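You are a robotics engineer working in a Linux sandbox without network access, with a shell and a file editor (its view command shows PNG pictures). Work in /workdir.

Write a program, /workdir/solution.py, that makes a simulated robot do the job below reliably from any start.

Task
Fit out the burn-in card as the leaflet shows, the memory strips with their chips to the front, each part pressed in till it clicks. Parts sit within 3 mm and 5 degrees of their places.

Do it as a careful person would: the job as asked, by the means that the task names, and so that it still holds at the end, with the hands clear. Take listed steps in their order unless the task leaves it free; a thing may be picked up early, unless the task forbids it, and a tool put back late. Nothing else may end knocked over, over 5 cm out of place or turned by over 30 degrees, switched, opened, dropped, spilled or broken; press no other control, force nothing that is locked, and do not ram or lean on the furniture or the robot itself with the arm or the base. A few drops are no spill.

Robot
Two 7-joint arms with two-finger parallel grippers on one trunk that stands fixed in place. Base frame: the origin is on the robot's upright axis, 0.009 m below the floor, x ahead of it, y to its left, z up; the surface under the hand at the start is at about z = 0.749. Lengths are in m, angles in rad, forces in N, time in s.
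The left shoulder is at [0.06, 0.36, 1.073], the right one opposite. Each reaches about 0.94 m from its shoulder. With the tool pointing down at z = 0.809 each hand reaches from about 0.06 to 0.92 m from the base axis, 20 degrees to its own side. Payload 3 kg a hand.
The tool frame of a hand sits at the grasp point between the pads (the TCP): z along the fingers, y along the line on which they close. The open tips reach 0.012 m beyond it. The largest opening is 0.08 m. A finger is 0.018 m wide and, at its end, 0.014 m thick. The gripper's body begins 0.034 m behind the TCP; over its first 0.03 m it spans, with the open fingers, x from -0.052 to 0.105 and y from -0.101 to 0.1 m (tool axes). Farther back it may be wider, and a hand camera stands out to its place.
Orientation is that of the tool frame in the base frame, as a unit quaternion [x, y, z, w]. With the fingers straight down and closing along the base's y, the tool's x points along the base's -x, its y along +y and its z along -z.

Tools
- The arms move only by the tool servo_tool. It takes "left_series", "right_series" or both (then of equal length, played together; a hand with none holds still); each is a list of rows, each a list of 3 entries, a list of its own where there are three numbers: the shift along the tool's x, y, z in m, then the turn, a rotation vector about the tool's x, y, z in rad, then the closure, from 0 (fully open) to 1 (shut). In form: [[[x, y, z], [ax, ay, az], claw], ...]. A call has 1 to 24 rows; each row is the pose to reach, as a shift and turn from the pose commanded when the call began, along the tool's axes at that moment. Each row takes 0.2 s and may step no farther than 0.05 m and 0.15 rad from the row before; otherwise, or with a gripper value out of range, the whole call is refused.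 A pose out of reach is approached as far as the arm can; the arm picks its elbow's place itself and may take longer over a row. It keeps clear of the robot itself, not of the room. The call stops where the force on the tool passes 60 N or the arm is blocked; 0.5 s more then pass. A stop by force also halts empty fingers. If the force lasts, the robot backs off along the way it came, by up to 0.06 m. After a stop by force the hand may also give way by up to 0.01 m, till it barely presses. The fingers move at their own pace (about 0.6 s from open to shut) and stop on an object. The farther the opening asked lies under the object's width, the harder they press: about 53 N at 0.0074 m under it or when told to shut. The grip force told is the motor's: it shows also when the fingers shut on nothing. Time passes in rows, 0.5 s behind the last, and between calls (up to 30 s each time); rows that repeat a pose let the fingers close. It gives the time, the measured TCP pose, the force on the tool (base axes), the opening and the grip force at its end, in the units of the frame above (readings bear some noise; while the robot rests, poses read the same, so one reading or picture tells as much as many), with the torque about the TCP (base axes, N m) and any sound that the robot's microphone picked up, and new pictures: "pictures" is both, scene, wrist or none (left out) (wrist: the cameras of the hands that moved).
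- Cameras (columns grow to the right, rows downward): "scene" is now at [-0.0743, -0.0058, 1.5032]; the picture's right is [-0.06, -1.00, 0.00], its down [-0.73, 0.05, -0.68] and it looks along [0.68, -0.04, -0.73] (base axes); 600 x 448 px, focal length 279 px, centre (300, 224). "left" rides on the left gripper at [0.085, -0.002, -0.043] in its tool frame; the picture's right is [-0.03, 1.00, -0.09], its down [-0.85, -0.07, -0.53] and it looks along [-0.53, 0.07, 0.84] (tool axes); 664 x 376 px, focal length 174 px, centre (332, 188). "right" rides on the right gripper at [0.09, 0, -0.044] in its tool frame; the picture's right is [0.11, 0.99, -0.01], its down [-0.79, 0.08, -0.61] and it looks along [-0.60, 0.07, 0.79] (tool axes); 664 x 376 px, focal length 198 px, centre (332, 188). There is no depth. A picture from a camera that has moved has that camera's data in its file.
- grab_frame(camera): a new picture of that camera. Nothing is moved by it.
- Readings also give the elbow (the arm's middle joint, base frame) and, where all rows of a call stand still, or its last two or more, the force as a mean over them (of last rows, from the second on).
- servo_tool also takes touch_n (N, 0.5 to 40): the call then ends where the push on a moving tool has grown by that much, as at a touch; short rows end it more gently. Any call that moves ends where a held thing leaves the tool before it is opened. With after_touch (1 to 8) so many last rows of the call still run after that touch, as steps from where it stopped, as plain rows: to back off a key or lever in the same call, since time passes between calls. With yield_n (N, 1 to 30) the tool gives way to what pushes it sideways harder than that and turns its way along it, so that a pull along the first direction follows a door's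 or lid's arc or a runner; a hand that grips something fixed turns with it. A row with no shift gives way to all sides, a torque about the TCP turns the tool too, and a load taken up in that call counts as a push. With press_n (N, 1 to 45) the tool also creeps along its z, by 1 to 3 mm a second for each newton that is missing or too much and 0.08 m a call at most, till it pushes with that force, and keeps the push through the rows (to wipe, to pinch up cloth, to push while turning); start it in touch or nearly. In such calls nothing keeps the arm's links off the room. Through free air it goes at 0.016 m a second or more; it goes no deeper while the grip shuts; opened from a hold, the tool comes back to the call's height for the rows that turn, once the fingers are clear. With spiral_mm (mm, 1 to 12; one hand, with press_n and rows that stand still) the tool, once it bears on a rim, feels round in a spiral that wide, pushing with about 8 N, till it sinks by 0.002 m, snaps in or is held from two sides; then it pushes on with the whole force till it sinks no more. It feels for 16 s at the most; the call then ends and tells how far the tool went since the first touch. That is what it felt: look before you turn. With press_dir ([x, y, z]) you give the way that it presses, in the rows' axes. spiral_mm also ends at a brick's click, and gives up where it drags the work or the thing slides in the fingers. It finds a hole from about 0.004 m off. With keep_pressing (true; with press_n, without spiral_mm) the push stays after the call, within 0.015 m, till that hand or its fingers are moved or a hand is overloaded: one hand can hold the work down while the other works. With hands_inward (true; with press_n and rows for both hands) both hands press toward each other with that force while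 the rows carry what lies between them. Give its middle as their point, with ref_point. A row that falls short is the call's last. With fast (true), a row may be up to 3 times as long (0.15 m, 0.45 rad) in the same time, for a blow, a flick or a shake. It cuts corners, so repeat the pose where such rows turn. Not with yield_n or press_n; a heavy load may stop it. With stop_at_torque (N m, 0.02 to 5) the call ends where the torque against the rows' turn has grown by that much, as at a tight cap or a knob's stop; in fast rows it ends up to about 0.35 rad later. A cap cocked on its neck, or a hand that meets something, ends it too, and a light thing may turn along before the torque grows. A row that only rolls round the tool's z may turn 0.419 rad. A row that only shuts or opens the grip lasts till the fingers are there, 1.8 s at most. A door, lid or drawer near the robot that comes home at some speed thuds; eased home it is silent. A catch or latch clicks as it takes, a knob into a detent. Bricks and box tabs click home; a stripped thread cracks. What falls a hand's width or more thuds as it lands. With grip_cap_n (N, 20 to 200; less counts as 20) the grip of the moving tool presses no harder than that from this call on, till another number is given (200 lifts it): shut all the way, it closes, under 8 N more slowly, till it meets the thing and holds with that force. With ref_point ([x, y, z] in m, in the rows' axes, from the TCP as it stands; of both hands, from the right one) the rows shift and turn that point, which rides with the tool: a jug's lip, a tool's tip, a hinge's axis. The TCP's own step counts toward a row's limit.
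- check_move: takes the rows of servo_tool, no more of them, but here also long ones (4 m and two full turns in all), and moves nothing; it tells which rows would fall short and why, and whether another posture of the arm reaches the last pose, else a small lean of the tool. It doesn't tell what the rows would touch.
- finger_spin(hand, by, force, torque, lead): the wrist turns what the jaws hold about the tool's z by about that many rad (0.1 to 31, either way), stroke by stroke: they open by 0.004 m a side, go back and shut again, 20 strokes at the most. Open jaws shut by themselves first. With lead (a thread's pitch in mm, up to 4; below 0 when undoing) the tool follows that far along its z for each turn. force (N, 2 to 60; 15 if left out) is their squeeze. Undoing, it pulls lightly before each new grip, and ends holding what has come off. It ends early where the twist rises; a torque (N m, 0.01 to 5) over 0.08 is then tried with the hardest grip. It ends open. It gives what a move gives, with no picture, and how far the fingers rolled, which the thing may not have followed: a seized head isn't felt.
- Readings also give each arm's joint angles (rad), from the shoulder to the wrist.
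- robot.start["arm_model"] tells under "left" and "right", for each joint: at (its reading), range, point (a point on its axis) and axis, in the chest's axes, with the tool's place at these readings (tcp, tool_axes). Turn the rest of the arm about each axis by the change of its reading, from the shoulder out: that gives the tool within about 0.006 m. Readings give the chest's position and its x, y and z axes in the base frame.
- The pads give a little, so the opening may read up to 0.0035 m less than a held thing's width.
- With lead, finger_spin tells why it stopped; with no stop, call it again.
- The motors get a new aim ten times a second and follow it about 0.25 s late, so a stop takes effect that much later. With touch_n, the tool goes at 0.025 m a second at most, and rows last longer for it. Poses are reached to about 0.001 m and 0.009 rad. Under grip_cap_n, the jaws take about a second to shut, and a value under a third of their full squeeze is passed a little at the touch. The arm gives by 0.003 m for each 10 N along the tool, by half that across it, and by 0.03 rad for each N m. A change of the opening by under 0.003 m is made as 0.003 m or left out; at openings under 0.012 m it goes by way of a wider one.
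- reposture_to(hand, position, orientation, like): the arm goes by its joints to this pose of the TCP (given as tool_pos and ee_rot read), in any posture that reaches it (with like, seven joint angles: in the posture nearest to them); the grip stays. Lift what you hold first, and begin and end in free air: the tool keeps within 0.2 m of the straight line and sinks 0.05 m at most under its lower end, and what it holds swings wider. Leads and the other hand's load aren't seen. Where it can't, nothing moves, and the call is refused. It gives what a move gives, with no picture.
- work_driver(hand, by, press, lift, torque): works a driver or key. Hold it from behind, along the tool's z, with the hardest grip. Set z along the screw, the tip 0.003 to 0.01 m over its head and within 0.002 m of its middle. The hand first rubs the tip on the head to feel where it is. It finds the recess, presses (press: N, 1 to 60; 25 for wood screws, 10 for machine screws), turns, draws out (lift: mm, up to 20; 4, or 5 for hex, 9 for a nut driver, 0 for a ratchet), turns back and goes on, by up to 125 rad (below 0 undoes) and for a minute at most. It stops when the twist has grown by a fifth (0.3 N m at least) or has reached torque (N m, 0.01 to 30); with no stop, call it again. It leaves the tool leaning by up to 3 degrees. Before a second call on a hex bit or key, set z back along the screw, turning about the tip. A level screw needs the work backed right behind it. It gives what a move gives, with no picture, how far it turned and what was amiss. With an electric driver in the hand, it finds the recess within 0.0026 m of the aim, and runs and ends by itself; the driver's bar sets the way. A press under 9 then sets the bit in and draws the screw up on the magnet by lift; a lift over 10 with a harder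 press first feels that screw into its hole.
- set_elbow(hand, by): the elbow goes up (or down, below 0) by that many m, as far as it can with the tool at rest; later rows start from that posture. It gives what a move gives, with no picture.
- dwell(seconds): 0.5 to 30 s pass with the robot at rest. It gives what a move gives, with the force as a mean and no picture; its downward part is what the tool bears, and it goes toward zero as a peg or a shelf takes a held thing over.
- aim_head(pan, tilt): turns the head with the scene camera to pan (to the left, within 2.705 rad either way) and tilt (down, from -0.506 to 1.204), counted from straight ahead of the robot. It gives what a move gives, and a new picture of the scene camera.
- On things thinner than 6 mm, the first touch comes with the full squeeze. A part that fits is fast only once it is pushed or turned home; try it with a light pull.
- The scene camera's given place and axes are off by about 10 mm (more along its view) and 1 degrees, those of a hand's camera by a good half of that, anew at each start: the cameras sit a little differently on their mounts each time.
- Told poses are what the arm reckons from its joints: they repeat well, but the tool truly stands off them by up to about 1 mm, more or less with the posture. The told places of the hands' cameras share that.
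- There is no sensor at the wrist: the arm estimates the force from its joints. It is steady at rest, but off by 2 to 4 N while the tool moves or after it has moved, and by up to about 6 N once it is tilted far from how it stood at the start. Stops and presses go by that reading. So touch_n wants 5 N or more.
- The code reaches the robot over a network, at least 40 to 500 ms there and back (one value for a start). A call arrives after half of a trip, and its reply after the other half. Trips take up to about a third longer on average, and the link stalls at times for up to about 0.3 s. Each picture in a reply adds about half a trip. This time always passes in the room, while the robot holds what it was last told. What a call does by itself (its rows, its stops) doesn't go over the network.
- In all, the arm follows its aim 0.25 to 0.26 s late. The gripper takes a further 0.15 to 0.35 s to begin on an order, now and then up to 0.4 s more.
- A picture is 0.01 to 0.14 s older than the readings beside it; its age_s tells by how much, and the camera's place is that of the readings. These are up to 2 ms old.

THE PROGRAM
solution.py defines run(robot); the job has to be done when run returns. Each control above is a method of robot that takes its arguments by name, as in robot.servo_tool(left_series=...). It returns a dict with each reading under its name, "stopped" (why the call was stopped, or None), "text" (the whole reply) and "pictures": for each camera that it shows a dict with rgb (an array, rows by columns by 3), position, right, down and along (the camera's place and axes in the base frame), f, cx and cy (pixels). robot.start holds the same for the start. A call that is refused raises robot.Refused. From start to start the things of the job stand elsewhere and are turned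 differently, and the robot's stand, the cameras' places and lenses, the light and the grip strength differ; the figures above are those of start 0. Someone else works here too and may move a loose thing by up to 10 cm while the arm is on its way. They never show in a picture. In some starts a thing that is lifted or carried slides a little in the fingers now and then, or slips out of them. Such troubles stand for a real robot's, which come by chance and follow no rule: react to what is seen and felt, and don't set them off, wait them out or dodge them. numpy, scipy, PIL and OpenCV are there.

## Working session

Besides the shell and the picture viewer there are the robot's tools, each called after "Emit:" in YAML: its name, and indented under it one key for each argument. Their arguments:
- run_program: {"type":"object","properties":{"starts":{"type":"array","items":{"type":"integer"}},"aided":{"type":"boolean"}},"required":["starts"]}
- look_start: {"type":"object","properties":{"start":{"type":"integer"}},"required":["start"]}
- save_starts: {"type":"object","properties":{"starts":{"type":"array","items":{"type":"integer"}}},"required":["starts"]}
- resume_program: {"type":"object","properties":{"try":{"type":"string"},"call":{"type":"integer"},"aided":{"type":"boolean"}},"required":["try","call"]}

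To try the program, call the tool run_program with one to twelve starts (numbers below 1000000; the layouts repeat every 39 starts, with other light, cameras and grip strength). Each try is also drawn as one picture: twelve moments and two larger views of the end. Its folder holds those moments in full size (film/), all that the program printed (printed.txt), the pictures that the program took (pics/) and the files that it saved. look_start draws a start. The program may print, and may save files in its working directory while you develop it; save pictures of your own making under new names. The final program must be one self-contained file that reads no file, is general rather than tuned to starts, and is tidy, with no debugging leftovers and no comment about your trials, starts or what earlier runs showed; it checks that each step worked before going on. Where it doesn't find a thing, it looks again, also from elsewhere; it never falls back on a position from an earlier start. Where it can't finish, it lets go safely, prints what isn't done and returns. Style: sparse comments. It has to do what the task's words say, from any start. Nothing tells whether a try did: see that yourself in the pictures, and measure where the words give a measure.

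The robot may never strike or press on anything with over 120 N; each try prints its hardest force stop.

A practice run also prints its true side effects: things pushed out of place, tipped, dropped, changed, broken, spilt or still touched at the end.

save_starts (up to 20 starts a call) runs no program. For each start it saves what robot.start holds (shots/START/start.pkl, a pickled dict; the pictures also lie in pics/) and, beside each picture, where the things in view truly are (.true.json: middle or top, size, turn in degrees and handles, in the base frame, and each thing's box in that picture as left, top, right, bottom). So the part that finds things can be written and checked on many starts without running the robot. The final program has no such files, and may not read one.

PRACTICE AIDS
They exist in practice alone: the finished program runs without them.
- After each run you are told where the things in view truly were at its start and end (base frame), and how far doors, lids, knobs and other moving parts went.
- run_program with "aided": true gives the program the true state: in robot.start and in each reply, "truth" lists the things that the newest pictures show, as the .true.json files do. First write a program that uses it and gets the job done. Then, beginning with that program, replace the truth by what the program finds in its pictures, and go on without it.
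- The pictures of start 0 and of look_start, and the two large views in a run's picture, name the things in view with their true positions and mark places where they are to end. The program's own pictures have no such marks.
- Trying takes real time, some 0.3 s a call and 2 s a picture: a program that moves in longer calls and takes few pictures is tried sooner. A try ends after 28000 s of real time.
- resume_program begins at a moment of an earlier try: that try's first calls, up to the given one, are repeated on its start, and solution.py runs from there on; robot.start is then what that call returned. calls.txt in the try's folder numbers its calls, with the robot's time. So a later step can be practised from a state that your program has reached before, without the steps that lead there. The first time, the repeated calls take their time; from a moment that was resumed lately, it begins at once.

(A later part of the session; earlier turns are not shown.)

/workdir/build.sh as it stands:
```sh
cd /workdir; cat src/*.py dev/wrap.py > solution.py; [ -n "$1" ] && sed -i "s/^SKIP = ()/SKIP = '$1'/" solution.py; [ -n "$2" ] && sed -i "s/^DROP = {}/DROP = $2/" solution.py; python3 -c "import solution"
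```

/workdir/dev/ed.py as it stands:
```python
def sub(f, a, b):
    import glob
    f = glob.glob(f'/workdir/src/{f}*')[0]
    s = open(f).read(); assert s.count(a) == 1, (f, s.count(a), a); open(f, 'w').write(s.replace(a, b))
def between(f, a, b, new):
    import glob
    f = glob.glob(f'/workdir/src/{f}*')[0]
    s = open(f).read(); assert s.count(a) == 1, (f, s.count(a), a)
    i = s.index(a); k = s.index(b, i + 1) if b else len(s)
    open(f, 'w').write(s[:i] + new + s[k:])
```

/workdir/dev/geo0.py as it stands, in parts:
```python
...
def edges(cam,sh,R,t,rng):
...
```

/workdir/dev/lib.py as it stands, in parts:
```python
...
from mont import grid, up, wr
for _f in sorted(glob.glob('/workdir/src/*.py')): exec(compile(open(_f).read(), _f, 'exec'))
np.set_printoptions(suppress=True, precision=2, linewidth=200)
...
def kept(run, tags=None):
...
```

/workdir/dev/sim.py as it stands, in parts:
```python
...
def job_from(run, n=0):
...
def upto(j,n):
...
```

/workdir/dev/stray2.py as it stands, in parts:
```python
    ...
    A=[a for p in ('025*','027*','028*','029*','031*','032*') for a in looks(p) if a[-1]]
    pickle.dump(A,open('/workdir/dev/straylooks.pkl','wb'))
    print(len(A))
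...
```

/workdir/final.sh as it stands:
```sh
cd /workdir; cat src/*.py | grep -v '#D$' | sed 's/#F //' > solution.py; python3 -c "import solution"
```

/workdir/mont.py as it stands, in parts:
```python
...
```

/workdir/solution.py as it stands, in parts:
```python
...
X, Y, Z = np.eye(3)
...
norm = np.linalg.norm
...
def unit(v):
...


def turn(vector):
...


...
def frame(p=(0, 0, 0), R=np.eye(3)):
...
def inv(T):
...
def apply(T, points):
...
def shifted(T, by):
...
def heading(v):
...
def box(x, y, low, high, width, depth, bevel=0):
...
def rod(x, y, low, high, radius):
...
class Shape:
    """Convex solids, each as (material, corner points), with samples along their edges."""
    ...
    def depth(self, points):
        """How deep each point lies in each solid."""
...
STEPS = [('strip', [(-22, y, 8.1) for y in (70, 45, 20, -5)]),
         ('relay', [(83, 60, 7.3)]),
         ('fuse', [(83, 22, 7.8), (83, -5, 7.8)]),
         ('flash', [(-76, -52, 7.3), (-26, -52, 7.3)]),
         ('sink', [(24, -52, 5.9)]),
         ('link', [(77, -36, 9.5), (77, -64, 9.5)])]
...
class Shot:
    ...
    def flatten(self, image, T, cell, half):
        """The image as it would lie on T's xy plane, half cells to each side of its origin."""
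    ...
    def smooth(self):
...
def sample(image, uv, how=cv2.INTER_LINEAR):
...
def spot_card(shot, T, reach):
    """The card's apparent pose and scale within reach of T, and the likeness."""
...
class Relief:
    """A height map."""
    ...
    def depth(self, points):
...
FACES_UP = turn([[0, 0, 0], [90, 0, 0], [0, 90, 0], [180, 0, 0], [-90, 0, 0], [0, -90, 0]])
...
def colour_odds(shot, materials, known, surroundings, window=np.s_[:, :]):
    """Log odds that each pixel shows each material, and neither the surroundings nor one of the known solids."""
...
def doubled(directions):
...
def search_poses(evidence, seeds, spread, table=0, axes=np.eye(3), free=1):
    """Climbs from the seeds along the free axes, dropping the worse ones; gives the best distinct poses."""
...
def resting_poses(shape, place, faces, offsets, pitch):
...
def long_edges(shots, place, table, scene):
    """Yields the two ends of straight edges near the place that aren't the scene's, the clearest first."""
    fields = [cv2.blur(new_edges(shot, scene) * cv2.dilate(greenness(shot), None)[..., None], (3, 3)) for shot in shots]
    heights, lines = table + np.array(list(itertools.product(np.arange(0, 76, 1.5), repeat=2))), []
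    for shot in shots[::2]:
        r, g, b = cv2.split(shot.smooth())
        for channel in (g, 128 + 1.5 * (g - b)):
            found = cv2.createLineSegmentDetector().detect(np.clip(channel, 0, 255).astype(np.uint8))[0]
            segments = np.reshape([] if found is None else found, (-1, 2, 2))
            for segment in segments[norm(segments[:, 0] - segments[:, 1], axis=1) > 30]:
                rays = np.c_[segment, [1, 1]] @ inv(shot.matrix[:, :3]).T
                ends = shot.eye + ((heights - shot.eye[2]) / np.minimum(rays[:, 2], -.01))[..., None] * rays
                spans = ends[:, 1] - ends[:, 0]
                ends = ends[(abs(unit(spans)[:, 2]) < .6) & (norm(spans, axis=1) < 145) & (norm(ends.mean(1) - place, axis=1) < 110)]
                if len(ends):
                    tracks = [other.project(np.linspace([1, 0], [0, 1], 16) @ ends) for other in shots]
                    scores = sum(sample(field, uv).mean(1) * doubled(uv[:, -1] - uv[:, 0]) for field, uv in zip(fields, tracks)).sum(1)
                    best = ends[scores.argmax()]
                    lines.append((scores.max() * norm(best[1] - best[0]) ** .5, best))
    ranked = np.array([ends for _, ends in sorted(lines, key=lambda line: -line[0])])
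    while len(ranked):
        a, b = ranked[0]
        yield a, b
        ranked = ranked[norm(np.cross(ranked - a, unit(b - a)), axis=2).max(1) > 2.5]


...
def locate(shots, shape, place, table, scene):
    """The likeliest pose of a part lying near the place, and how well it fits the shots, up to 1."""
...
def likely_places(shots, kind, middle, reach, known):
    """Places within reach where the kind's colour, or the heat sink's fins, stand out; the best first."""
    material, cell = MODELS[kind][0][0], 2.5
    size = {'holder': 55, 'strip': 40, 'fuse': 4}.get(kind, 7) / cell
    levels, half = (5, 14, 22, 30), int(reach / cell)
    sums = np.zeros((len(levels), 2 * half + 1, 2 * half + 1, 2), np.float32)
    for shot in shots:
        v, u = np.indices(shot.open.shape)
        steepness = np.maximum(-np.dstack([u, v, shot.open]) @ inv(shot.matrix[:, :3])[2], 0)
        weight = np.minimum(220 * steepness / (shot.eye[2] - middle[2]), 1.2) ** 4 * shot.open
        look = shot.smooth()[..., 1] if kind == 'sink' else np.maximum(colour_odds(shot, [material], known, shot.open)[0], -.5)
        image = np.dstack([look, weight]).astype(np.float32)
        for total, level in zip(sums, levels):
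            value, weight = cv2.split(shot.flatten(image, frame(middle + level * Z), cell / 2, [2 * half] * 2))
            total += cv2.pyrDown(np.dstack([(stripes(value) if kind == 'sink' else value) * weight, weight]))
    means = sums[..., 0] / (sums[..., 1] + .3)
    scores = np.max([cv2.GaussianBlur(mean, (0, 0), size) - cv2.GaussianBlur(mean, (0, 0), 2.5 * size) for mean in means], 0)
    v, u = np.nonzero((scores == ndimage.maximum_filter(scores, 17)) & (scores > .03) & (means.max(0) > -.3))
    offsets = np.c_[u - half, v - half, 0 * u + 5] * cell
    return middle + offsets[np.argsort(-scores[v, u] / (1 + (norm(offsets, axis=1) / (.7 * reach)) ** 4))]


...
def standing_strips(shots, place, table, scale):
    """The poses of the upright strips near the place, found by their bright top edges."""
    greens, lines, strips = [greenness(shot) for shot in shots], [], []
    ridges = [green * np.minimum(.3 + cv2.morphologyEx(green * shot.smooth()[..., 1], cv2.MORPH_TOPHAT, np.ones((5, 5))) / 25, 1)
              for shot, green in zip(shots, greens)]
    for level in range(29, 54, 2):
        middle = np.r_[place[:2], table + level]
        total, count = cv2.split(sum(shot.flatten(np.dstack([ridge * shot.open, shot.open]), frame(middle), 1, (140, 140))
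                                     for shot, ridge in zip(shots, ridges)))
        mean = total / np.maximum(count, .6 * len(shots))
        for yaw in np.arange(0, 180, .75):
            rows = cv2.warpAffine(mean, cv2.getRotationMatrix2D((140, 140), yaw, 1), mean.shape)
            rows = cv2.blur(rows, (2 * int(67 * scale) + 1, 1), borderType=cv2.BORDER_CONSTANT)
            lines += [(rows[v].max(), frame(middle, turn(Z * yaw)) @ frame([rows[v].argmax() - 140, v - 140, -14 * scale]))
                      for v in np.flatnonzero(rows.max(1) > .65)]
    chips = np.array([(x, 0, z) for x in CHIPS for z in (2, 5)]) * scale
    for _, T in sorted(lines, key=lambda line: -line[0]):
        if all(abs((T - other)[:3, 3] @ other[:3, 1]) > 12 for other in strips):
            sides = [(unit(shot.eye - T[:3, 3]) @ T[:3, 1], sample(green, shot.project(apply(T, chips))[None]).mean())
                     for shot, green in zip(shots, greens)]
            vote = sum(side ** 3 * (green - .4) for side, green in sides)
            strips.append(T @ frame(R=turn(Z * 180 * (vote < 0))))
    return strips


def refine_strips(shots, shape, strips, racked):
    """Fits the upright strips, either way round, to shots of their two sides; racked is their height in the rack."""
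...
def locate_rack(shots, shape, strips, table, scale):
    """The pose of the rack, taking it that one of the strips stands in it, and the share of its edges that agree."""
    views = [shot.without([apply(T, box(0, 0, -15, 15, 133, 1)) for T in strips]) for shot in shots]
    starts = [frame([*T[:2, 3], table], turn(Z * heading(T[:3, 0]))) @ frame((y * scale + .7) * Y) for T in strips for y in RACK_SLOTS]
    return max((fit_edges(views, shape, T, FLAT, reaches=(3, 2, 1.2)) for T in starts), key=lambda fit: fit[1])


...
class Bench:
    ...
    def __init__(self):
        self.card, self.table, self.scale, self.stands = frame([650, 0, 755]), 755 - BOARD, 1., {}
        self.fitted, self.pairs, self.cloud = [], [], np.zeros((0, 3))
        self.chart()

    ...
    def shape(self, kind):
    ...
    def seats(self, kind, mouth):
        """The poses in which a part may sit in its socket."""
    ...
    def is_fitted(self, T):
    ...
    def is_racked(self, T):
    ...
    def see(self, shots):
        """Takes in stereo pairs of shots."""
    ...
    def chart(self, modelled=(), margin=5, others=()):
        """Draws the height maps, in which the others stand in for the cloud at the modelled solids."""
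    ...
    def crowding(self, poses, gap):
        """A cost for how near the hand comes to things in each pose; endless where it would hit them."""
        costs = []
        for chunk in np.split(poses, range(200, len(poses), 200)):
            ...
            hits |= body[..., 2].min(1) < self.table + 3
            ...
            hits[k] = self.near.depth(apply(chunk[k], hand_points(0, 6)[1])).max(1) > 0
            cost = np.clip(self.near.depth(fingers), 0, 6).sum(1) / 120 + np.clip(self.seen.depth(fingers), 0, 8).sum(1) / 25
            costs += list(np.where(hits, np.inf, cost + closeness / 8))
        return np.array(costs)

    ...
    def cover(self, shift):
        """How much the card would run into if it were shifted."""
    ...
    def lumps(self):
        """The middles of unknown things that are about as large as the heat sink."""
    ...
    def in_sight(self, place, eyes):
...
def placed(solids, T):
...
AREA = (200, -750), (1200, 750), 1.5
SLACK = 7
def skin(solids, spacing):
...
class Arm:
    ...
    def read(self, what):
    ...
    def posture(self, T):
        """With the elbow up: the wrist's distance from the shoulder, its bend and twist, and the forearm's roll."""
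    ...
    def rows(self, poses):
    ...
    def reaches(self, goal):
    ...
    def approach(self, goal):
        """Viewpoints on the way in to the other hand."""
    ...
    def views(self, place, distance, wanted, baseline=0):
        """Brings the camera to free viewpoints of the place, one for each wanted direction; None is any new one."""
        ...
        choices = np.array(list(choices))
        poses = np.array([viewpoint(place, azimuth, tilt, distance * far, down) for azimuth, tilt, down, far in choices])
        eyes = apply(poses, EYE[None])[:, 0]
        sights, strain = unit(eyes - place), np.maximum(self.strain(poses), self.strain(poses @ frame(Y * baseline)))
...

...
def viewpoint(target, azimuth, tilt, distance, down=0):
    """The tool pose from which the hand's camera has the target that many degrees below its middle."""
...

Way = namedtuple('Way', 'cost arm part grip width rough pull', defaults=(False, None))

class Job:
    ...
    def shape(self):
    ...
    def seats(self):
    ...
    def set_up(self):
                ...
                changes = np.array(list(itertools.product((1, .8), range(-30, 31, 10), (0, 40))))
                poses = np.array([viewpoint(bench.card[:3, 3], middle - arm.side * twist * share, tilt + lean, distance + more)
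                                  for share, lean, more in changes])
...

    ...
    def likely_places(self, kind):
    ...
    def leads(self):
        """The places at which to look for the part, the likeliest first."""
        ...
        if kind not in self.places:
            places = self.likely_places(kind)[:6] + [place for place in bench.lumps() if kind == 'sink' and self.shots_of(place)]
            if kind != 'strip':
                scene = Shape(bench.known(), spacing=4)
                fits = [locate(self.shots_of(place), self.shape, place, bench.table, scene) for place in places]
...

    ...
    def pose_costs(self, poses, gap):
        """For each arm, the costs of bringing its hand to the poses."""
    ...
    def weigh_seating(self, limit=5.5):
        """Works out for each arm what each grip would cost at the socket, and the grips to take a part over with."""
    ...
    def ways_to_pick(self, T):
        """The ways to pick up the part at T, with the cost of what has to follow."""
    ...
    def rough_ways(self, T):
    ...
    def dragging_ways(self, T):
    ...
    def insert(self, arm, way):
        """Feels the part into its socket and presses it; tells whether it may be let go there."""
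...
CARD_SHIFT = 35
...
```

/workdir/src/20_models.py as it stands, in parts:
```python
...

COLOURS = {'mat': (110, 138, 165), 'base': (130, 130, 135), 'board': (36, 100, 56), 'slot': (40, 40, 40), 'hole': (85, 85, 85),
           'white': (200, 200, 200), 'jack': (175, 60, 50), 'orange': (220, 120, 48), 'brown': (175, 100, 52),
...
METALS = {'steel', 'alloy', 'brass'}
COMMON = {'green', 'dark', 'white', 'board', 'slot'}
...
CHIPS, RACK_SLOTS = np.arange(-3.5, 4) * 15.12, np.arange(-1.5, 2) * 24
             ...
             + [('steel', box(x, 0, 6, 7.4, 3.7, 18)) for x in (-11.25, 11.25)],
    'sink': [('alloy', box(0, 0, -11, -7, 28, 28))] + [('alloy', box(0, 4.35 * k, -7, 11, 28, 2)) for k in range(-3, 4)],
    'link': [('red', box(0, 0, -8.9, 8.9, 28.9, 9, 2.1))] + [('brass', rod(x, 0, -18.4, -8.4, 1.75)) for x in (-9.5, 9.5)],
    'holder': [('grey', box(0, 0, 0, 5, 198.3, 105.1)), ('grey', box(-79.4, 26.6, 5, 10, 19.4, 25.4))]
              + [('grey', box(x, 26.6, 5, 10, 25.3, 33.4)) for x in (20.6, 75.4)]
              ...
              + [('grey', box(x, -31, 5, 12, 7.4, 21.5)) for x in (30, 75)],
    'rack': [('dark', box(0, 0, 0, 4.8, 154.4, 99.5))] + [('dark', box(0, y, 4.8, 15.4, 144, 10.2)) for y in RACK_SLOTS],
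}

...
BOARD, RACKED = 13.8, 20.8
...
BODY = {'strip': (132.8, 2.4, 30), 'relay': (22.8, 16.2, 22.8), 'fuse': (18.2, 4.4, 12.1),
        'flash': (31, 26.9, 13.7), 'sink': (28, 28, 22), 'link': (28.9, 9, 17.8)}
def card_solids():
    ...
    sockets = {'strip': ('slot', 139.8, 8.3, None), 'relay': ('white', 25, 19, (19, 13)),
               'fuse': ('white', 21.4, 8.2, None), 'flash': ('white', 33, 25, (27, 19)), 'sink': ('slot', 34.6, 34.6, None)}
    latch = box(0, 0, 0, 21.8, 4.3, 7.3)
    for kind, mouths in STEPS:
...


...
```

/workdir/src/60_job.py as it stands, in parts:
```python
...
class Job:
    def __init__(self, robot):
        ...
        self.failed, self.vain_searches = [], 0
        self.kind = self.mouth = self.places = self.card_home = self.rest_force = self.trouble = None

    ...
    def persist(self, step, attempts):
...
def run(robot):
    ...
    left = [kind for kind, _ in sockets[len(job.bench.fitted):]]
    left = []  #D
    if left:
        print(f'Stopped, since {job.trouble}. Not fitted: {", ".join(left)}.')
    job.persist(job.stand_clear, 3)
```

```bash
cd /workdir && cp -r src /tmp/src_before && cat > /tmp/e.py <<'E'
import glob
R={
('20',26):"""    'sink': [('alloy', box(0, 0, -11, -7, 28, 28))]
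            + [('alloy', box(0, 4.35 * k, -7, 11, 28, 2)) for k in range(-3, 4)],""",
('20',27):"""    'link': [('red', box(0, 0, -8.9, 8.9, 28.9, 9, 2.1))]
            + [('brass', rod(x, 0, -18.4, -8.4, 1.75)) for x in (-9.5, 9.5)],""",
('20',32):"""    'rack': [('dark', box(0, 0, 0, 4.8, 154.4, 99.5))]
            + [('dark', box(0, y, 4.8, 15.4, 144, 10.2)) for y in RACK_SLOTS],""",
('20',53):"""               'fuse': ('white', 21.4, 8.2, None), 'flash': ('white', 33, 25, (27, 19)),
               'sink': ('slot', 34.6, 34.6, None)}""",
('20',5):"""COLOURS = {'mat': (110, 138, 165), 'base': (130, 130, 135), 'board': (36, 100, 56), 'slot': (40, 40, 40),""",
('20',9):"""           'grey': (145, 148, 158), 'hole': (85, 85, 85)}""",
('35',51):'''    """Finds a camera's error and colour balance; gives the card's pose and scale, and the share of agreeing edges."""''',
('38',26):"""    alike = pq > .6 * np.sqrt((pp + 150) * (qq + 150))
    good = alike & (shift > a.f / 10) & (masks[0] * sample(masks[1], partner) > 0)""",
('40',27):"""    shades = (-1.7, .6) if material in METALS else (-2.5 if material in COMMON else -1.2, .2)
    shade = np.exp(random.uniform(*shades, (count, 1)))""",
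('40',102):"""        points = np.c_[np.vstack([faces, edges, along]), np.repeat([1, 0], [len(faces) + len(edges), len(along)])]""",
('40',181):"""                near = norm(ends.mean(1) - place, axis=1) < 110
                ends = ends[near & (abs(unit(spans)[:, 2]) < .6) & (norm(spans, axis=1) < 145)]""",
('40',184):"""                    scores = sum(sample(field, uv).mean(1) * doubled(uv[:, -1] - uv[:, 0])
                                 for field, uv in zip(fields, tracks)).sum(1)""",
('40',214):"""        image = np.dstack([np.maximum(g - np.maximum(r, b), 0), g / 4, shot.open])
        seen = cv2.remap(image, u / w, v / w, cv2.INTER_NEAREST)""",
('40',252):"""        seeds = resting_poses(shape, place, FACES_UP, ((-6, 0, 6), (-6, 0, 6), (-4, 2, 10)), 15)
        poses = search_poses(evidence, seeds, 4, table)""",
('40',283):"""        if kind == 'sink':
            look = shot.smooth()[..., 1]
        else:
            look = np.maximum(colour_odds(shot, [material], known, shot.open)[0], -.5)""",
('40',289):"""    scores = np.max([cv2.GaussianBlur(mean, (0, 0), size) - cv2.GaussianBlur(mean, (0, 0), 2.5 * size)
                     for mean in means], 0)""",
('40',303):"""    ridges = [cv2.morphologyEx(green * shot.smooth()[..., 1], cv2.MORPH_TOPHAT, np.ones((5, 5)))""",
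('40',304):"""              for shot, green in zip(shots, greens)]
    ridges = [np.dstack([green * np.minimum(.3 + ridge / 25, 1) * shot.open, shot.open])
              for shot, green, ridge in zip(shots, greens, ridges)]""",
('40',307):"""        total, count = cv2.split(sum(shot.flatten(ridge, frame(middle), 1, (140, 140))""",
('40',313):"""            axes = frame(middle, turn(Z * yaw))
            lines += [(rows[v].max(), axes @ frame([rows[v].argmax() - 140, v - 140, -14 * scale]))""",
('40',332):"""        rise = racked - T[2, 3]
        rises, spread = ([rise], [2, 2, .05, .5, .05, 1]) if abs(rise) < 5.5 else ([-2, 0, 2], [2] * 6)""",
('40',343):"""    starts = [frame([*T[:2, 3], table], turn(Z * heading(T[:3, 0]))) @ frame((y * scale + .7) * Y)
              for T in strips for y in RACK_SLOTS]""",
('45',33):"""        solids = [solid for kind, T in things for solid in placed(self.shape(kind).solids, T)]
        return placed(self.card_solids(), self.card) + solids""",
('45',46):"""        offsets = [(kind, abs((inv(self.card @ seat) @ T)[:3, 3])) for kind, seat in self.fitted]
        return any((offset < np.array(BODY[kind]) / 2 + 4 * (kind == 'strip') * Y).all() for kind, offset in offsets)""",
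('45',51):"""        return 'rack' in self.stands and norm(apply(self.stands['rack'], slots) - T[:3, 3], axis=1).min() < 5""",
('45',50):"""        slots = (np.outer(RACK_SLOTS, Y) + RACKED * Z) * self.scale""",
('45',70):"""        raised = np.where(self.exact.heights > self.table + .1, self.exact.heights, -1e3)
        heights = np.maximum(self.seen.heights, raised)""",
('45',83):"""            cost = np.clip(self.near.depth(fingers), 0, 6).sum(1) / 120
            cost += np.clip(self.seen.depth(fingers), 0, 8).sum(1) / 25""",
('45',94):"""        ground = Relief(*AREA, np.maximum(self.exact.heights, self.seen.heights))
        body = skin([apply(T, shape.corners)], 3)""",
('45',175):"""        cost = 6 * norm(middle[:2]) / half[0] + 4 / extent + 8 * (1 + grip[2, 2])
        awkward.append(cost if grip[2, 2] < -.74 else np.inf)""",
('45',189):"""    depths = np.array([-7, -4, -2.5, -1.7, -.8, .8, 2, 4, 6.5]) - 12
    offsets = itertools.product(sorted({*sides, *np.negative(sides)}), [0], depths)""",
('45',208):"""    depths = -2, -5, -8, -11.2, -10.5 - corners[:, 2].max() / 2
    offsets = itertools.product([0] if long else range(-10, 11, 2), [0], depths)""",
('45',244):'''    """The part's axes such that hands along its a and b come from above, the first on that side."""''',
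('50',53):"""            at_wrist = np.arccos(np.minimum((stretch ** 2 + 47624) / (786 * stretch), 1))
            dip = at_wrist + .21 - np.arcsin(unit(wrist)[..., 2:])""",
('50',174):"""        shifts = [x * unit(aside) - .5 * aside + [0, 75 * self.side, 5] for x in (-60, 60)]
        return [shifted(goal, shift) for shift in shifts] + [goal @ frame(-45 * Z)]""",
('50',232):"""        azimuths = np.arange(0, 360, 20) + random.uniform(0, 20)
        choices = itertools.product(azimuths, (-15, 0, 15, 30, 45), (-22, 0, 14, 26), (1, 1.3))""",
('50',234):"""        poses = np.array([viewpoint(place, azimuth, tilt, distance * far, down)
                          for azimuth, tilt, down, far in choices])""",
('50',237):"""        costs = strain / 3 + abs(choices) @ [0, 1 / 250, 1 / 130, 1] + abs(self.posture(poses)[2]) / 900""",
('50',240):"""        good = (strain < .9) & (sights[:, 2] > .62) & (poses[:, 2, 3] > bench.table + 55)
        k = np.flatnonzero(good & bench.in_sight(place, eyes))""",
('50',244):"""                gain = np.min([norm(sights[k] - sight, axis=1) - .4 * n for n, sight in enumerate(done)], 0, initial=.6)""",
('60',60):"""            spotted = [spot_card(shot, level, 330) for shot in self.overview[2::4]]
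            card, _, likeness = max(spotted, key=lambda found: found[2])""",
('60',75):"""                poses = np.array([viewpoint(bench.card[:3, 3], middle - arm.side * twist * share, tilt + lean,""",
('60',76):"""                                            distance + more) for share, lean, more in changes])""",
('60',162):"""            places = self.likely_places(kind)[:6]
            if kind == 'sink':
                places += filter(self.shots_of, bench.lumps())""",
('60',239):"""        path = np.array([poses, shifted(poses, 50 * Z), poses @ frame(-45 * Z)])
        strains = {arm: arm.strain(path).max(0) for arm in self.arms}""",
('60',298):"""                pads = apply(inv(T) @ poses, 7 * Z[None])[:, 0]
                aside = norm(pads / [25 if self.kind == 'strip' else 6, 6, 6], axis=1)""",
('60',317):"""                track = [shifted(poses[k], share * pull + .8 * Z) for share in (.35, .7, 1)]
                totals = costs[k] + snag + np.max([self.pose_costs(later, 0)[arm] for later in track], 0)""",
('60',318):"""                ways += [Way(cost, arm, T, grip, 0, True, pull) for cost, grip in zip(totals, inv(T) @ poses[k])]""",
('60',337):"""            path = [poses @ grip, *taker.approach(poses @ grip)]
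            strain = np.max([giver.strain(poses @ giver.grip), *map(taker.strain, path)], 0)""",
('60',588):"""            way = next((k for k in np.argsort(costs) if costs[k] < 10 and arm.reaches(self.seats[k] @ arm.grip)), None)""",
('60',610):"""        goals = self.card_home - CARD_SHIFT * turn(np.outer(angles, Z)) @ bench.card[:3, 1]
        pulls = (goals - bench.card[:3, 3]) * [1, 1, 0]""",
('60',611):"""        costs = [np.min([*self.pose_costs(shifted(hands, pull), SLACK).values()], initial=6) + bench.cover(pull) / 20
                 for pull in pulls]""",
}
for f in sorted(glob.glob('/workdir/src/*.py')):
    L=open(f).read().split('\n'); p=f.split('/')[-1][:2]
    for (q,n),new in R.items():
        if q==p: L[n-1]=new
    open(f,'w').write('\n'.join(L))
import sys; sys.path.insert(0,'/workdir/dev')
from ed import *
sub('45',"self.fitted, self.pairs, self.cloud = [], [], np.zeros((0, 3))","self.fitted, self.cloud = [], np.zeros((0, 3))")
sub('40',"""        r, g, b = cv2.split(shot.smooth())
        for channel""","""        _, g, b = cv2.split(shot.smooth())
        for channel""")
E
python3 /tmp/e.py; diff -U1 /tmp/src_before src | grep -v "^@@\|^diff\|^---\|^+++" | grep -n "^-" | awk 'length<=124' ; bash final.sh; awk 'length>120' solution.py; sed -n 5,10p src/20_models.py; grep -n -A12 "^def standing_strips" solution.py; grep -n -B3 -A4 "distance + more" solution.py; tail -32 solution.py
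```

```text
6:-           'grey': (145, 148, 158)}
46:-        r, g, b = cv2.split(shot.smooth())
108:-        self.fitted, self.pairs, self.cloud = [], [], np.zeros((0, 3))
122:-        slots = np.outer(RACK_SLOTS, Y) + RACKED * Z
200:-                                  for share, lean, more in changes])
COLOURS = {'mat': (110, 138, 165), 'base': (130, 130, 135), 'board': (36, 100, 56), 'slot': (40, 40, 40),
           'white': (200, 200, 200), 'jack': (175, 60, 50), 'orange': (220, 120, 48), 'brown': (175, 100, 52),
           'yellow': (225, 190, 48), 'red': (208, 52, 56), 'brass': (210, 170, 65), 'navy': (30, 55, 120),
           'dark': (52, 52, 54), 'green': (36, 100, 56), 'steel': (150, 150, 150), 'alloy': (135, 150, 165),
           'grey': (145, 148, 158), 'hole': (85, 85, 85)}
METALS = {'steel', 'alloy', 'brass'}
853:def standing_strips(shots, place, table, scale):
854-    """The poses of the upright strips near the place, found by their bright top edges."""
855-    greens, lines, strips = [greenness(shot) for shot in shots], [], []
856-    ridges = [cv2.morphologyEx(green * shot.smooth()[..., 1], cv2.MORPH_TOPHAT, np.ones((5, 5)))
857-              for shot, green in zip(shots, greens)]
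858-    ridges = [np.dstack([green * np.minimum(.3 + ridge / 25, 1) * shot.open, shot.open])
859-              for shot, green, ridge in zip(shots, greens, ridges)]
860-    for level in range(29, 54, 2):
861-        middle = np.r_[place[:2], table + level]
862-        total, count = cv2.split(sum(shot.flatten(ridge, frame(middle), 1, (140, 140))
863-                                     for shot, ridge in zip(shots, ridges)))
864-        mean = total / np.maximum(count, .6 * len(shots))
865-        for yaw in np.arange(0, 180, .75):
1545-            for twist, tilt, distance in CALIBRATION_VIEWS + self.random.uniform(-3, 3, CALIBRATION_VIEWS.shape):
1546-                changes = np.array(list(itertools.product((1, .8), range(-30, 31, 10), (0, 40))))
1547-                poses = np.array([viewpoint(bench.card[:3, 3], middle - arm.side * twist * share, tilt + lean,
1548:                                            distance + more) for share, lean, more in changes])
1549-                poses = poses[np.argsort(abs(changes - [1, 0, 0]) @ [60, 1, .5] + 15 * arm.strain(poses))]
1550-                free = bench.wide.depth(apply(poses, np.vstack(hand_points(80)))).max(1) < -10
1551-                if any(map(arm.visit, poses[free & (arm.strain(poses) < .9)][:8:2])):
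1552-                    shots.append(arm.shoot())
                return True
            except (Trouble, self.robot.Refused, *DEGENERATE_FITS) as trouble:
                self.trouble = trouble
        return False


CALIBRATION_VIEWS = np.array([(-130, 25, 195), (-130, -15, 215), (-45, -25, 215), (-45, 5, 330), (-45, 20, 150),
                              (40, -22, 215), (40, 22, 150), (130, 35, 300), (130, 35, 160), (130, 5, 195)])
SURVEY = np.array([(230, -320), (40, -320), (60, -190), (240, -190), (420, -160), (400, 110), (230, -30), (230, 130),
                   (60, 130), (-110, 130), (-290, 90), (-280, -110), (-110, -190), (-170, -320)])
SEARCH = [(0, 0), (0, -1.2), (0, 1.2), (1.2, 0), (-1.2, 0), (0, 0)]
HANDOVER, DETOUR, DRAG = 3, 11, 17
CARD_SHIFT = 35
DEGENERATE_FITS = ValueError, IndexError, cv2.error
ATTEMPTS = 12


def run(robot):
    job = Job(robot)
    sockets = [(kind, mouth) for kind, mouths in STEPS for mouth in mouths]
    job.kind, job.mouth = sockets[0]
    if job.persist(job.set_up, 3):
        job.persist(job.make_room, 3)
        for job.kind, (job.mouth, *_) in STEPS[1:]:
            job.persist(job.bring_forward, 5)
        for job.kind, job.mouth in sockets:
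            if not job.persist(job.fit, ATTEMPTS):
                break
    left = [kind for kind, _ in sockets[len(job.bench.fitted):]]
    if left:
        print(f'Stopped, since {job.trouble}. Not fitted: {", ".join(left)}.')
    job.persist(job.stand_clear, 3)Traceback (most recent call last):
  File "<string>", line 1, in <module>
    import solution
  File "/workdir/solution.py", line 979
    for kind, seat in self.fitted)
IndentationError: unexpected indent
```

```bash
cd /workdir && cat > /tmp/e.py <<'E'
import sys; sys.path.insert(0,'/workdir/dev')
from ed import *
sub('45',"""for kind, offset in offsets)
                   for kind, seat in self.fitted)
""","""for kind, offset in offsets)
""")
sub('40',"""(140, 140))
                                     for shot, ridge in zip(shots, ridges)))""","""(140, 140)) for ridge in ridges))""")
between('60',"\n\nCALIBRATION_VIEWS = np","\n\ndef run(robot):","")
sub('60',"Way = namedtuple(","""# The hand's twist, tilt and distance for each calibration picture.
CALIBRATION_VIEWS = np.array([(-130, 25, 195), (-130, -15, 215), (-45, -25, 215), (-45, 5, 330), (-45, 20, 150),
                              (40, -22, 215), (40, 22, 150), (130, 35, 300), (130, 35, 160), (130, 5, 195)])
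# Spots to survey, and offsets at which to feel for a socket, in the card's frame.
SURVEY = np.array([(230, -320), (40, -320), (60, -190), (240, -190), (420, -160), (400, 110), (230, -30), (230, 130),
                   (60, 130), (-110, 130), (-290, 90), (-280, -110), (-110, -190), (-170, -320)])
SEARCH = [(0, 0), (0, -1.2), (0, 1.2), (1.2, 0), (-1.2, 0), (0, 0)]
# What it costs a plan to change hands, to lay the part down on the way, and to drag it first.
HANDOVER, DETOUR, DRAG = 3, 11, 17
CARD_SHIFT = 35
ATTEMPTS = 12
ATTEMPTS = 9  #D
DEGENERATE_FITS = ValueError, IndexError, cv2.error

Way = namedtuple(""")
E
python3 /tmp/e.py; bash final.sh; awk 'length>120' solution.py; tail -22 solution.py; cat > /tmp/eq.py <<'E'
import sys,glob,os,pickle
src=sys.argv[1]
code=open('/workdir/dev/lib.py').read().replace('/workdir/src',src)
import types; lib=types.ModuleType('lib'); sys.modules['lib']=lib; exec(code,lib.__dict__)
sys.path.insert(0,'/workdir/dev')
from sim import *
lib.log=lambda *a:None
run='/workdir/runs/037_start56'
j=job_from(run); b=j.bench; out=[]
scale,K=kept(run,['look'])
done=set()
for S,kind,place,table,known in K[4:]:
    if kind in done: continue
    done.add(kind); j.kind=kind
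    upto(j,[k for k,ms in STEPS for m in ms].index(kind)); b.see(S)
    if kind=='strip':
        st=standing_strips(S,place,table,scale); fits=refine_strips(S,j.shape,st,table+RACKED*scale); T=fits[0][0]
        rack=locate_rack(S,b.shape('rack'),st,table,scale); b.stands['rack']=rack[0]
        print(np.sum(st).round(4),[round(float(s),4) for _,s in fits],rack[1],b.is_racked(T), locate(S,j.shape,place,table,Shape(b.known(),spacing=4))[1])
    else:
        T,share=locate(S,j.shape,place,table,Shape(b.known(),spacing=4)); print(kind,T.sum().round(4),share)
    j.weigh_seating(); b.chart([apply(T,j.shape.corners)],5)
    print([(len(w),round(float(sum(x.cost for x in w if x.cost<99)),3)) for w in (j.ways_to_pick(T),j.rough_ways(T),j.dragging_ways(T))],b.is_fitted(T),b.is_fitted(b.seats('strip',STEPS[0][1][0])[0]))
    b.chart(); j.places={}; print(np.sum(j.leads()).round(3))
a=j.arms[0]; a.visit=lambda p:(print(p.sum().round(4)),True)[1]
list(a.views(place,150,[Z,None,None],25)); print(np.sum(a.approach(T)))
E
python3 /tmp/eq.py /tmp/src_before > /tmp/a.txt 2>&1 & python3 /tmp/eq.py /workdir/src > /tmp/b.txt 2>&1; wait; diff /tmp/a.txt /tmp/b.txt && echo same; tail -8 /tmp/b.txt
```

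```text
                step()
                return True
            except (Trouble, self.robot.Refused, *DEGENERATE_FITS) as trouble:
                self.trouble = trouble
        return False


def run(robot):
    job = Job(robot)
    sockets = [(kind, mouth) for kind, mouths in STEPS for mouth in mouths]
    job.kind, job.mouth = sockets[0]
    if job.persist(job.set_up, 3):
        job.persist(job.make_room, 3)
        for job.kind, (job.mouth, *_) in STEPS[1:]:
            job.persist(job.bring_forward, 5)
        for job.kind, job.mouth in sockets:
            if not job.persist(job.fit, ATTEMPTS):
                break
    left = [kind for kind, _ in sockets[len(job.bench.fitted):]]
    if left:
        print(f'Stopped, since {job.trouble}. Not fitted: {", ".join(left)}.')
    job.persist(job.stand_clear, 3)
1,22c1,10
< 6422.4372 [0.5601, 0.6266, 0.6306, 0.7282] 0.7117341640706126 True 0.4710506152689051
< [(134, 2645.232), (208, 5167.07), (2400, 78723.281)] False False
< 7862.271
< relay 1398.5094 0.9002890173410405
< [(772, 8988.041), (14547, 234143.681), (2400, 47609.772)] False True
< 6594.631
< fuse 1179.2786 0.7068965517241379
< [(212, 2825.867), (7699, 117162.33), (2400, 48500.667)] False True
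< 4922.892
< flash 1334.4346 0.7877833753148614
< [(1265, 10794.376), (10726, 184621.747), (2400, 22876.315)] False True
< 3708.387
< sink 1341.4027 0.6954186413902054
< [(393, 3891.988), (3099, 52008.633), (2400, 16289.269)] False True
< 7507.922
< link 1317.1539 0.8103448275862069
< [(422, 5144.192), (11152, 181661.816), (2400, 47603.156)] False True
< 2512.912
< 1304.0773
< 1279.9456
< 1263.449
< 3849.2436238903383
---
> Traceback (most recent call last):
>   File "/tmp/eq.py", line 17, in <module>
>     st=standing_strips(S,place,table,scale); fits=refine_strips(S,j.shape,st,table+RACKED*scale); T=fits[0][0]
>   File "/workdir/src/40_parts.py", line 318, in standing_strips
>     total, count = cv2.split(sum(shot.flatten(ridge, frame(middle), 1, (140, 140)) for ridge in ridges))
>                              ~~~^^^^^^^^^^^^^^^^^^^^^^^^^^^^^^^^^^^^^^^^^^^^^^^^^^^^^^^^^^^^^^^^^^^^^^^
>   File "/workdir/src/40_parts.py", line 318, in <genexpr>
>     total, count = cv2.split(sum(shot.flatten(ridge, frame(middle), 1, (140, 140)) for ridge in ridges))
>                                  ^^^^
> NameError: name 'shot' is not defined. Did you mean: 'Shot'?
    st=standing_strips(S,place,table,scale); fits=refine_strips(S,j.shape,st,table+RACKED*scale); T=fits[0][0]
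  File "/workdir/src/40_parts.py", line 318, in standing_strips
    total, count = cv2.split(sum(shot.flatten(ridge, frame(middle), 1, (140, 140)) for ridge in ridges))
                             ~~~^^^^^^^^^^^^^^^^^^^^^^^^^^^^^^^^^^^^^^^^^^^^^^^^^^^^^^^^^^^^^^^^^^^^^^^
  File "/workdir/src/40_parts.py", line 318, in <genexpr>
    total, count = cv2.split(sum(shot.flatten(ridge, frame(middle), 1, (140, 140)) for ridge in ridges))
                                 ^^^^
NameError: name 'shot' is not defined. Did you mean: 'Shot'?
```

```bash
cd /workdir && cat > /tmp/e.py <<'E'
import sys; sys.path.insert(0,'/workdir/dev')
from ed import *
sub('40',"""(140, 140)) for ridge in ridges))""","""(140, 140))
                                     for shot, ridge in zip(shots, ridges)))""")
E
python3 /tmp/e.py; bash final.sh; python3 /tmp/eq.py /workdir/src > /tmp/b.txt 2>&1; diff /tmp/a.txt /tmp/b.txt && echo same; cat > dev/lint.py <<'E'
import ast,re,collections,builtins,symtable,sys
s=open('/workdir/solution.py').read(); t=ast.parse(s)
words=collections.Counter(re.findall(r'\w+',s))
for n in ast.walk(t):
    if isinstance(n,(ast.FunctionDef,ast.ClassDef)) and words[n.name]<2: print('unused def',n.name)
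    if isinstance(n,ast.FunctionDef):
        st={x.id for x in ast.walk(n) if isinstance(x,ast.Name) and isinstance(x.ctx,ast.Store)}|{a.arg for a in n.args.args}
        u=st-{x.id for x in ast.walk(n) if isinstance(x,ast.Name) and isinstance(x.ctx,ast.Load)}-{'_','self','total'}
        if u: print('unused var',n.name,u)
def walk(tb):
    for sy in tb.get_symbols():
        if sy.is_global() and sy.is_referenced(): yield sy.get_name()
    for c in tb.get_children(): yield from walk(c)
sys.path.insert(0,'/workdir'); import solution
print('undefined',{n for c in symtable.symtable(s,'s','exec').get_children() for n in walk(c) if not hasattr(solution,n) and not hasattr(builtins,n)})
print('long',[l for l in s.split('\n') if len(l)>120])
E
python3 dev/lint.py
```

```text
same
undefined set()
long []
```

```bash
cd /workdir && cat > /tmp/e.py <<'E'
import sys; sys.path.insert(0,'/workdir/dev')
from ed import *
sub('60',"                self.trouble = trouble\n","                #F print(f'Setback with the {self.kind}: {trouble}.')\n")
sub('60'," = self.rest_force = self.trouble = None"," = self.rest_force = None")
sub('60',"""    left = []  #D
    if left:
        print(f'Stopped, since {job.trouble}. Not fitted: {", ".join(left)}.')
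    job.persist(job.stand_clear, 3)""","""    job.persist(job.stand_clear, 3)
    #F print(f'Not fitted: {", ".join(left)}.' if left else 'All parts have clicked in.')
""")
E
python3 /tmp/e.py; tail -c 300 src/60_job.py | cat -A | tail -4; bash build.sh && bash final.sh && python3 dev/lint.py; tail -24 solution.py; grep -n -B2 -A3 "change(shot" solution.py
```

```text
    left = [kind for kind, _ in sockets[len(job.bench.fitted):]]$
    job.persist(job.stand_clear, 3)$
    #F print(f'Not fitted: {", ".join(left)}.' if left else 'All parts have clicked in.')$
$
undefined set()
long []
            try:
                self.free_hands()
                step()
                return True
            except (Trouble, self.robot.Refused, *DEGENERATE_FITS) as trouble:
                print(f'Setback with the {self.kind}: {trouble}.')
        return False


def run(robot):
    job = Job(robot)
    sockets = [(kind, mouth) for kind, mouths in STEPS for mouth in mouths]
    job.kind, job.mouth = sockets[0]
    if job.persist(job.set_up, 3):
        job.persist(job.make_room, 3)
        for job.kind, (job.mouth, *_) in STEPS[1:]:
            job.persist(job.bring_forward, 5)
        for job.kind, job.mouth in sockets:
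            if not job.persist(job.fit, ATTEMPTS):
                break
    left = [kind for kind, _ in sockets[len(job.bench.fitted):]]
    job.persist(job.stand_clear, 3)
    print(f'Not fitted: {", ".join(left)}.' if left else 'All parts have clicked in.')

1894-        arm.wiggle_up()
1895-        arm.go(above, 8)
1896:        if change(shot, arm.shoot()) > .02:
1897-            arm.go(shifted(goal, 18 * Z), 8)
1898-            arm.feel(-18 * Z, 3)
1899-            arm.let_go()
```

Emit:
run_program:
  starts: [28,29,30,31]

```text
start 28: the program ran to its end; ended at 2113 s after 1039 calls; force stops 0; side effects: none; picture: runs/038_start28/film.png
truly, at the start (base frame, m): memory strip middle [0.704, 0.205, 0.766], turned 172.0 degrees; memory strip middle [0.7, 0.179, 0.766], turned -8.0 degrees; memory strip middle [0.697, 0.158, 0.766], turned 172.0 degrees; memory strip middle [0.693, 0.135, 0.766], turned 172.0 degrees; flash carrier middle [0.431, -0.199, 0.756], turned 3.0 degrees; flash carrier middle [0.775, -0.386, 0.756], turned 22.0 degrees; heat sink middle [0.853, -0.3, 0.756], turned 79.0 degrees; orange relay middle [0.531, 0.067, 0.753], turned 119.0 degrees; blade fuse middle [0.707, -0.322, 0.747], turned 16.0 degrees; blade fuse middle [0.606, -0.241, 0.753], turned -179.0 degrees; bias link middle [0.487, 0.002, 0.749], turned 80.0 degrees; bias link middle [0.501, -0.315, 0.749], turned -135.0 degrees; scorched contact block middle [0.604, -0.374, 0.759], turned -119.0 degrees; spare part pad middle [0.604, -0.374, 0.748]; plug holder middle [0.661, -0.237, 0.753], turned -102.0 degrees; socket thumb nut middle [0.623, -0.504, 0.81], turned -41.0 degrees
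truly, at the end (base frame, m): memory strip middle [0.718, -0.034, 0.776], turned -101.0 degrees; memory strip middle [0.67, -0.025, 0.776], turned -101.0 degrees; memory strip middle [0.694, -0.03, 0.776], turned -101.0 degrees; memory strip middle [0.742, -0.039, 0.776], turned -101.0 degrees; flash carrier middle [0.635, 0.036, 0.771], turned 79.0 degrees; flash carrier middle [0.626, -0.013, 0.771], turned 79.0 degrees; heat sink middle [0.616, -0.061, 0.771], turned 79.0 degrees; orange relay middle [0.714, -0.139, 0.775], turned 79.0 degrees; blade fuse middle [0.677, -0.132, 0.77], turned 79.0 degrees; blade fuse middle [0.651, -0.127, 0.77], turned 79.0 degrees; bias link middle [0.595, -0.11, 0.772], turned 79.0 degrees; bias link middle [0.622, -0.115, 0.773], turned 79.0 degrees; socket thumb nut middle [0.623, -0.504, 0.81], turned -41.0 degrees; pressure plate middle [0.653, -0.529, 0.798], turned -41.0 degrees; guide frame middle [0.653, -0.529, 0.783], turned -41.0 degrees; socket thumb nut middle [0.683, -0.555, 0.81], turned -41.0 degrees
Setback with the fuse: it was moved.
Setback with the fuse: it has to be laid in the open first.
Setback with the fuse: it wasn't found where a hand can take it.
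All parts have clicked in.

start 29: the program ran to its end; ended at 1689 s after 941 calls; force stops 0; side effects: none; picture: runs/038_start29/film.png
truly, at the start (base frame, m): memory strip middle [0.523, 0.336, 0.756], turned -170.0 degrees; memory strip middle [0.527, 0.312, 0.756], turned -170.0 degrees; memory strip middle [0.531, 0.289, 0.756], turned -170.0 degrees; memory strip middle [0.536, 0.265, 0.756], turned -170.0 degrees; flash carrier middle [0.784, -0.111, 0.745], turned 17.0 degrees; flash carrier middle [0.519, -0.203, 0.745], turned 165.0 degrees; heat sink middle [0.475, -0.016, 0.745], turned 79.0 degrees; orange relay middle [0.613, -0.099, 0.748], turned -29.0 degrees; blade fuse middle [0.488, 0.136, 0.737], turned 128.0 degrees; blade fuse middle [0.601, -0.052, 0.743], turned 117.0 degrees; bias link middle [0.45, -0.11, 0.739], turned 93.0 degrees; bias link middle [0.699, -0.09, 0.754], turned -71.0 degrees; scorched contact block middle [0.588, -0.213, 0.748], turned -90.0 degrees; plug holder middle [0.643, -0.103, 0.742], turned -90.0 degrees; spare part pad middle [0.588, -0.213, 0.738]; memory strip holder middle [0.53, 0.299, 0.743], turned -80.0 degrees
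truly, at the end (base frame, m): memory strip middle [0.666, 0.114, 0.765], turned -95.0 degrees; memory strip middle [0.641, 0.116, 0.766], turned -95.0 degrees; memory strip middle [0.691, 0.112, 0.766], turned -95.0 degrees; memory strip middle [0.616, 0.118, 0.765], turned -95.0 degrees; flash carrier middle [0.575, 0.176, 0.761], turned 85.0 degrees; flash carrier middle [0.571, 0.126, 0.761], turned -95.0 degrees; heat sink middle [0.567, 0.077, 0.761], turned 85.0 degrees; orange relay middle [0.673, 0.009, 0.765], turned 85.0 degrees; blade fuse middle [0.635, 0.012, 0.76], turned 85.0 degrees; blade fuse middle [0.608, 0.014, 0.76], turned 86.0 degrees; bias link middle [0.578, 0.023, 0.762], turned 85.0 degrees; bias link middle [0.55, 0.025, 0.762], turned -95.0 degrees; socket thumb nut middle [0.565, -0.406, 0.794], turned -140.0 degrees; round sensor middle [0.581, 0.478, 0.756], turned -106.0 degrees; cube sensor middle [0.567, 0.426, 0.751], turned -106.0 degrees; pressure plate middle [0.593, -0.384, 0.782], turned -140.0 degrees
Setback with the relay: the hands are in the way of each other.
Setback with the fuse: it has to be laid in the open first.
All parts have clicked in.

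start 30: the program ran to its end; ended at 1916 s after 1077 calls; force stops 1, the hardest at 60 N; side effects: none; picture: runs/038_start30/film.png
truly, at the start (base frame, m): memory strip middle [0.611, 0.141, 0.756], turned -24.0 degrees; memory strip middle [0.602, 0.122, 0.756], turned 156.0 degrees; memory strip middle [0.593, 0.102, 0.756], turned 156.0 degrees; memory strip middle [0.584, 0.082, 0.756], turned 156.0 degrees; flash carrier middle [0.749, -0.378, 0.747], turned 79.0 degrees; flash carrier middle [0.715, 0.101, 0.747], turned -114.0 degrees; heat sink middle [0.453, -0.057, 0.747], turned 98.0 degrees; orange relay middle [0.56, -0.244, 0.749], turned 162.0 degrees; blade fuse middle [0.56, -0.333, 0.738], turned -4.0 degrees; bias link middle [0.67, -0.275, 0.747], turned -41.0 degrees; bias link middle [0.418, -0.343, 0.741], turned -136.0 degrees; plug holder middle [0.593, -0.268, 0.744], turned -92.0 degrees; scorched contact block middle [0.537, -0.446, 0.75], turned -97.0 degrees; cube sensor middle [0.627, 0.219, 0.753], turned -97.0 degrees; round sensor middle [0.633, 0.269, 0.759], turned -97.0 degrees; spare part pad middle [0.537, -0.446, 0.739], turned -97.0 degrees
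truly, at the end (base frame, m): memory strip middle [0.642, -0.061, 0.757], turned -97.0 degrees; memory strip middle [0.602, 0.124, 0.756], turned 157.0 degrees; memory strip middle [0.671, -0.062, 0.765], turned -97.0 degrees; memory strip middle [0.694, -0.064, 0.765], turned -97.0 degrees; flash carrier middle [0.749, -0.378, 0.747], turned 79.0 degrees; flash carrier middle [0.715, 0.101, 0.747], turned -114.0 degrees; heat sink middle [0.453, -0.057, 0.747], turned 98.0 degrees; orange relay middle [0.56, -0.244, 0.749], turned 162.0 degrees; blade fuse middle [0.56, -0.333, 0.738], turned -4.0 degrees; blade fuse middle [0.477, -0.312, 0.738], turned -96.0 degrees; bias link middle [0.418, -0.343, 0.741], turned -136.0 degrees; socket thumb nut middle [0.597, -0.608, 0.797], turned -118.0 degrees; scorched contact block middle [0.537, -0.446, 0.75], turned -97.0 degrees; spare part pad middle [0.537, -0.446, 0.739], turned -97.0 degrees; pressure plate middle [0.58, -0.64, 0.785], turned -118.0 degrees; socket thumb nut middle [0.563, -0.673, 0.797], turned -118.0 degrees
Setback with the strip: it slipped out of the fingers.
Setback with the strip: it has to be laid in the open first.
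Setback with the strip: it slipped out of the fingers.
Setback with the strip: it doesn't click in.
Setback with the strip: it had to be drawn into the open first.
Setback with the strip: it had to be drawn into the open first.
Setback with the strip: it had to be drawn into the open first.
Setback with the strip: it had to be drawn into the open first.
Setback with the strip: it had to be drawn into the open first.
Setback with the strip: it had to be drawn into the open first.
Setback with the strip: it had to be drawn into the open first.
Setback with the strip: something is in the way of the fingers.
Setback with the strip: it had to be drawn into the open first.
Setback with the strip: it had to be drawn into the open first.
Setback with the strip: it had to be drawn into the open first.
Not fitted: strip, strip, relay, fuse, fuse, flash, flash, sink, link, link.

start 31: the program ran to its end; ended at 2169 s after 1238 calls; force stops 0; side effects: none; picture: runs/038_start31/film.png
truly, at the start (base frame, m): memory strip middle [0.678, 0.086, 0.76], turned -7.0 degrees; memory strip middle [0.675, 0.063, 0.76], turned -7.0 degrees; memory strip middle [0.672, 0.04, 0.76], turned -7.0 degrees; memory strip middle [0.669, 0.017, 0.76], turned -7.0 degrees; flash carrier middle [0.805, -0.212, 0.75], turned -176.0 degrees; flash carrier middle [0.465, -0.389, 0.75], turned 97.0 degrees; heat sink middle [0.542, -0.319, 0.75], turned -87.0 degrees; orange relay middle [0.812, -0.457, 0.747], turned -8.0 degrees; blade fuse middle [0.665, -0.496, 0.741], turned 78.0 degrees; blade fuse middle [0.448, -0.452, 0.741], turned 104.0 degrees; bias link middle [0.721, -0.358, 0.75], turned 46.0 degrees; bias link middle [0.799, -0.3, 0.744], turned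 -30.0 degrees; scorched contact block middle [0.585, -0.49, 0.753], turned -70.0 degrees; spare part pad middle [0.585, -0.49, 0.742]; socket thumb nut middle [0.538, -0.614, 0.801], turned -85.0 degrees; plug holder middle [0.668, -0.379, 0.747], turned -110.0 degrees
truly, at the end (base frame, m): memory strip middle [0.728, -0.169, 0.77], turned -113.0 degrees; memory strip middle [0.75, -0.178, 0.77], turned -113.0 degrees; memory strip middle [0.706, -0.159, 0.77], turned -113.0 degrees; memory strip middle [0.683, -0.15, 0.77], turned -113.0 degrees; flash carrier middle [0.643, -0.129, 0.765], turned -113.0 degrees; flash carrier middle [0.662, -0.084, 0.765], turned -113.0 degrees; heat sink middle [0.624, -0.174, 0.765], turned -113.0 degrees; orange relay middle [0.702, -0.269, 0.769], turned 67.0 degrees; blade fuse middle [0.668, -0.255, 0.764], turned 67.0 degrees; blade fuse middle [0.644, -0.244, 0.764], turned -112.0 degrees; bias link middle [0.618, -0.227, 0.767], turned -112.0 degrees; bias link middle [0.594, -0.217, 0.766], turned 67.0 degrees; socket thumb nut middle [0.538, -0.614, 0.801], turned -85.0 degrees; scorched contact block middle [0.585, -0.49, 0.753], turned -70.0 degrees; pressure plate middle [0.541, -0.652, 0.79], turned -85.0 degrees; spare part pad middle [0.585, -0.49, 0.742]
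Setback with the strip: its holder came along with it.
Setback with the relay: it can't be fitted as it is held.
Setback with the relay: it was moved.
Setback with the relay: it wasn't found where a hand can take it.
Setback with the fuse: it can't be fitted as it is held.
Setback with the link: it has to be laid in the open first.
All parts have clicked in.
```

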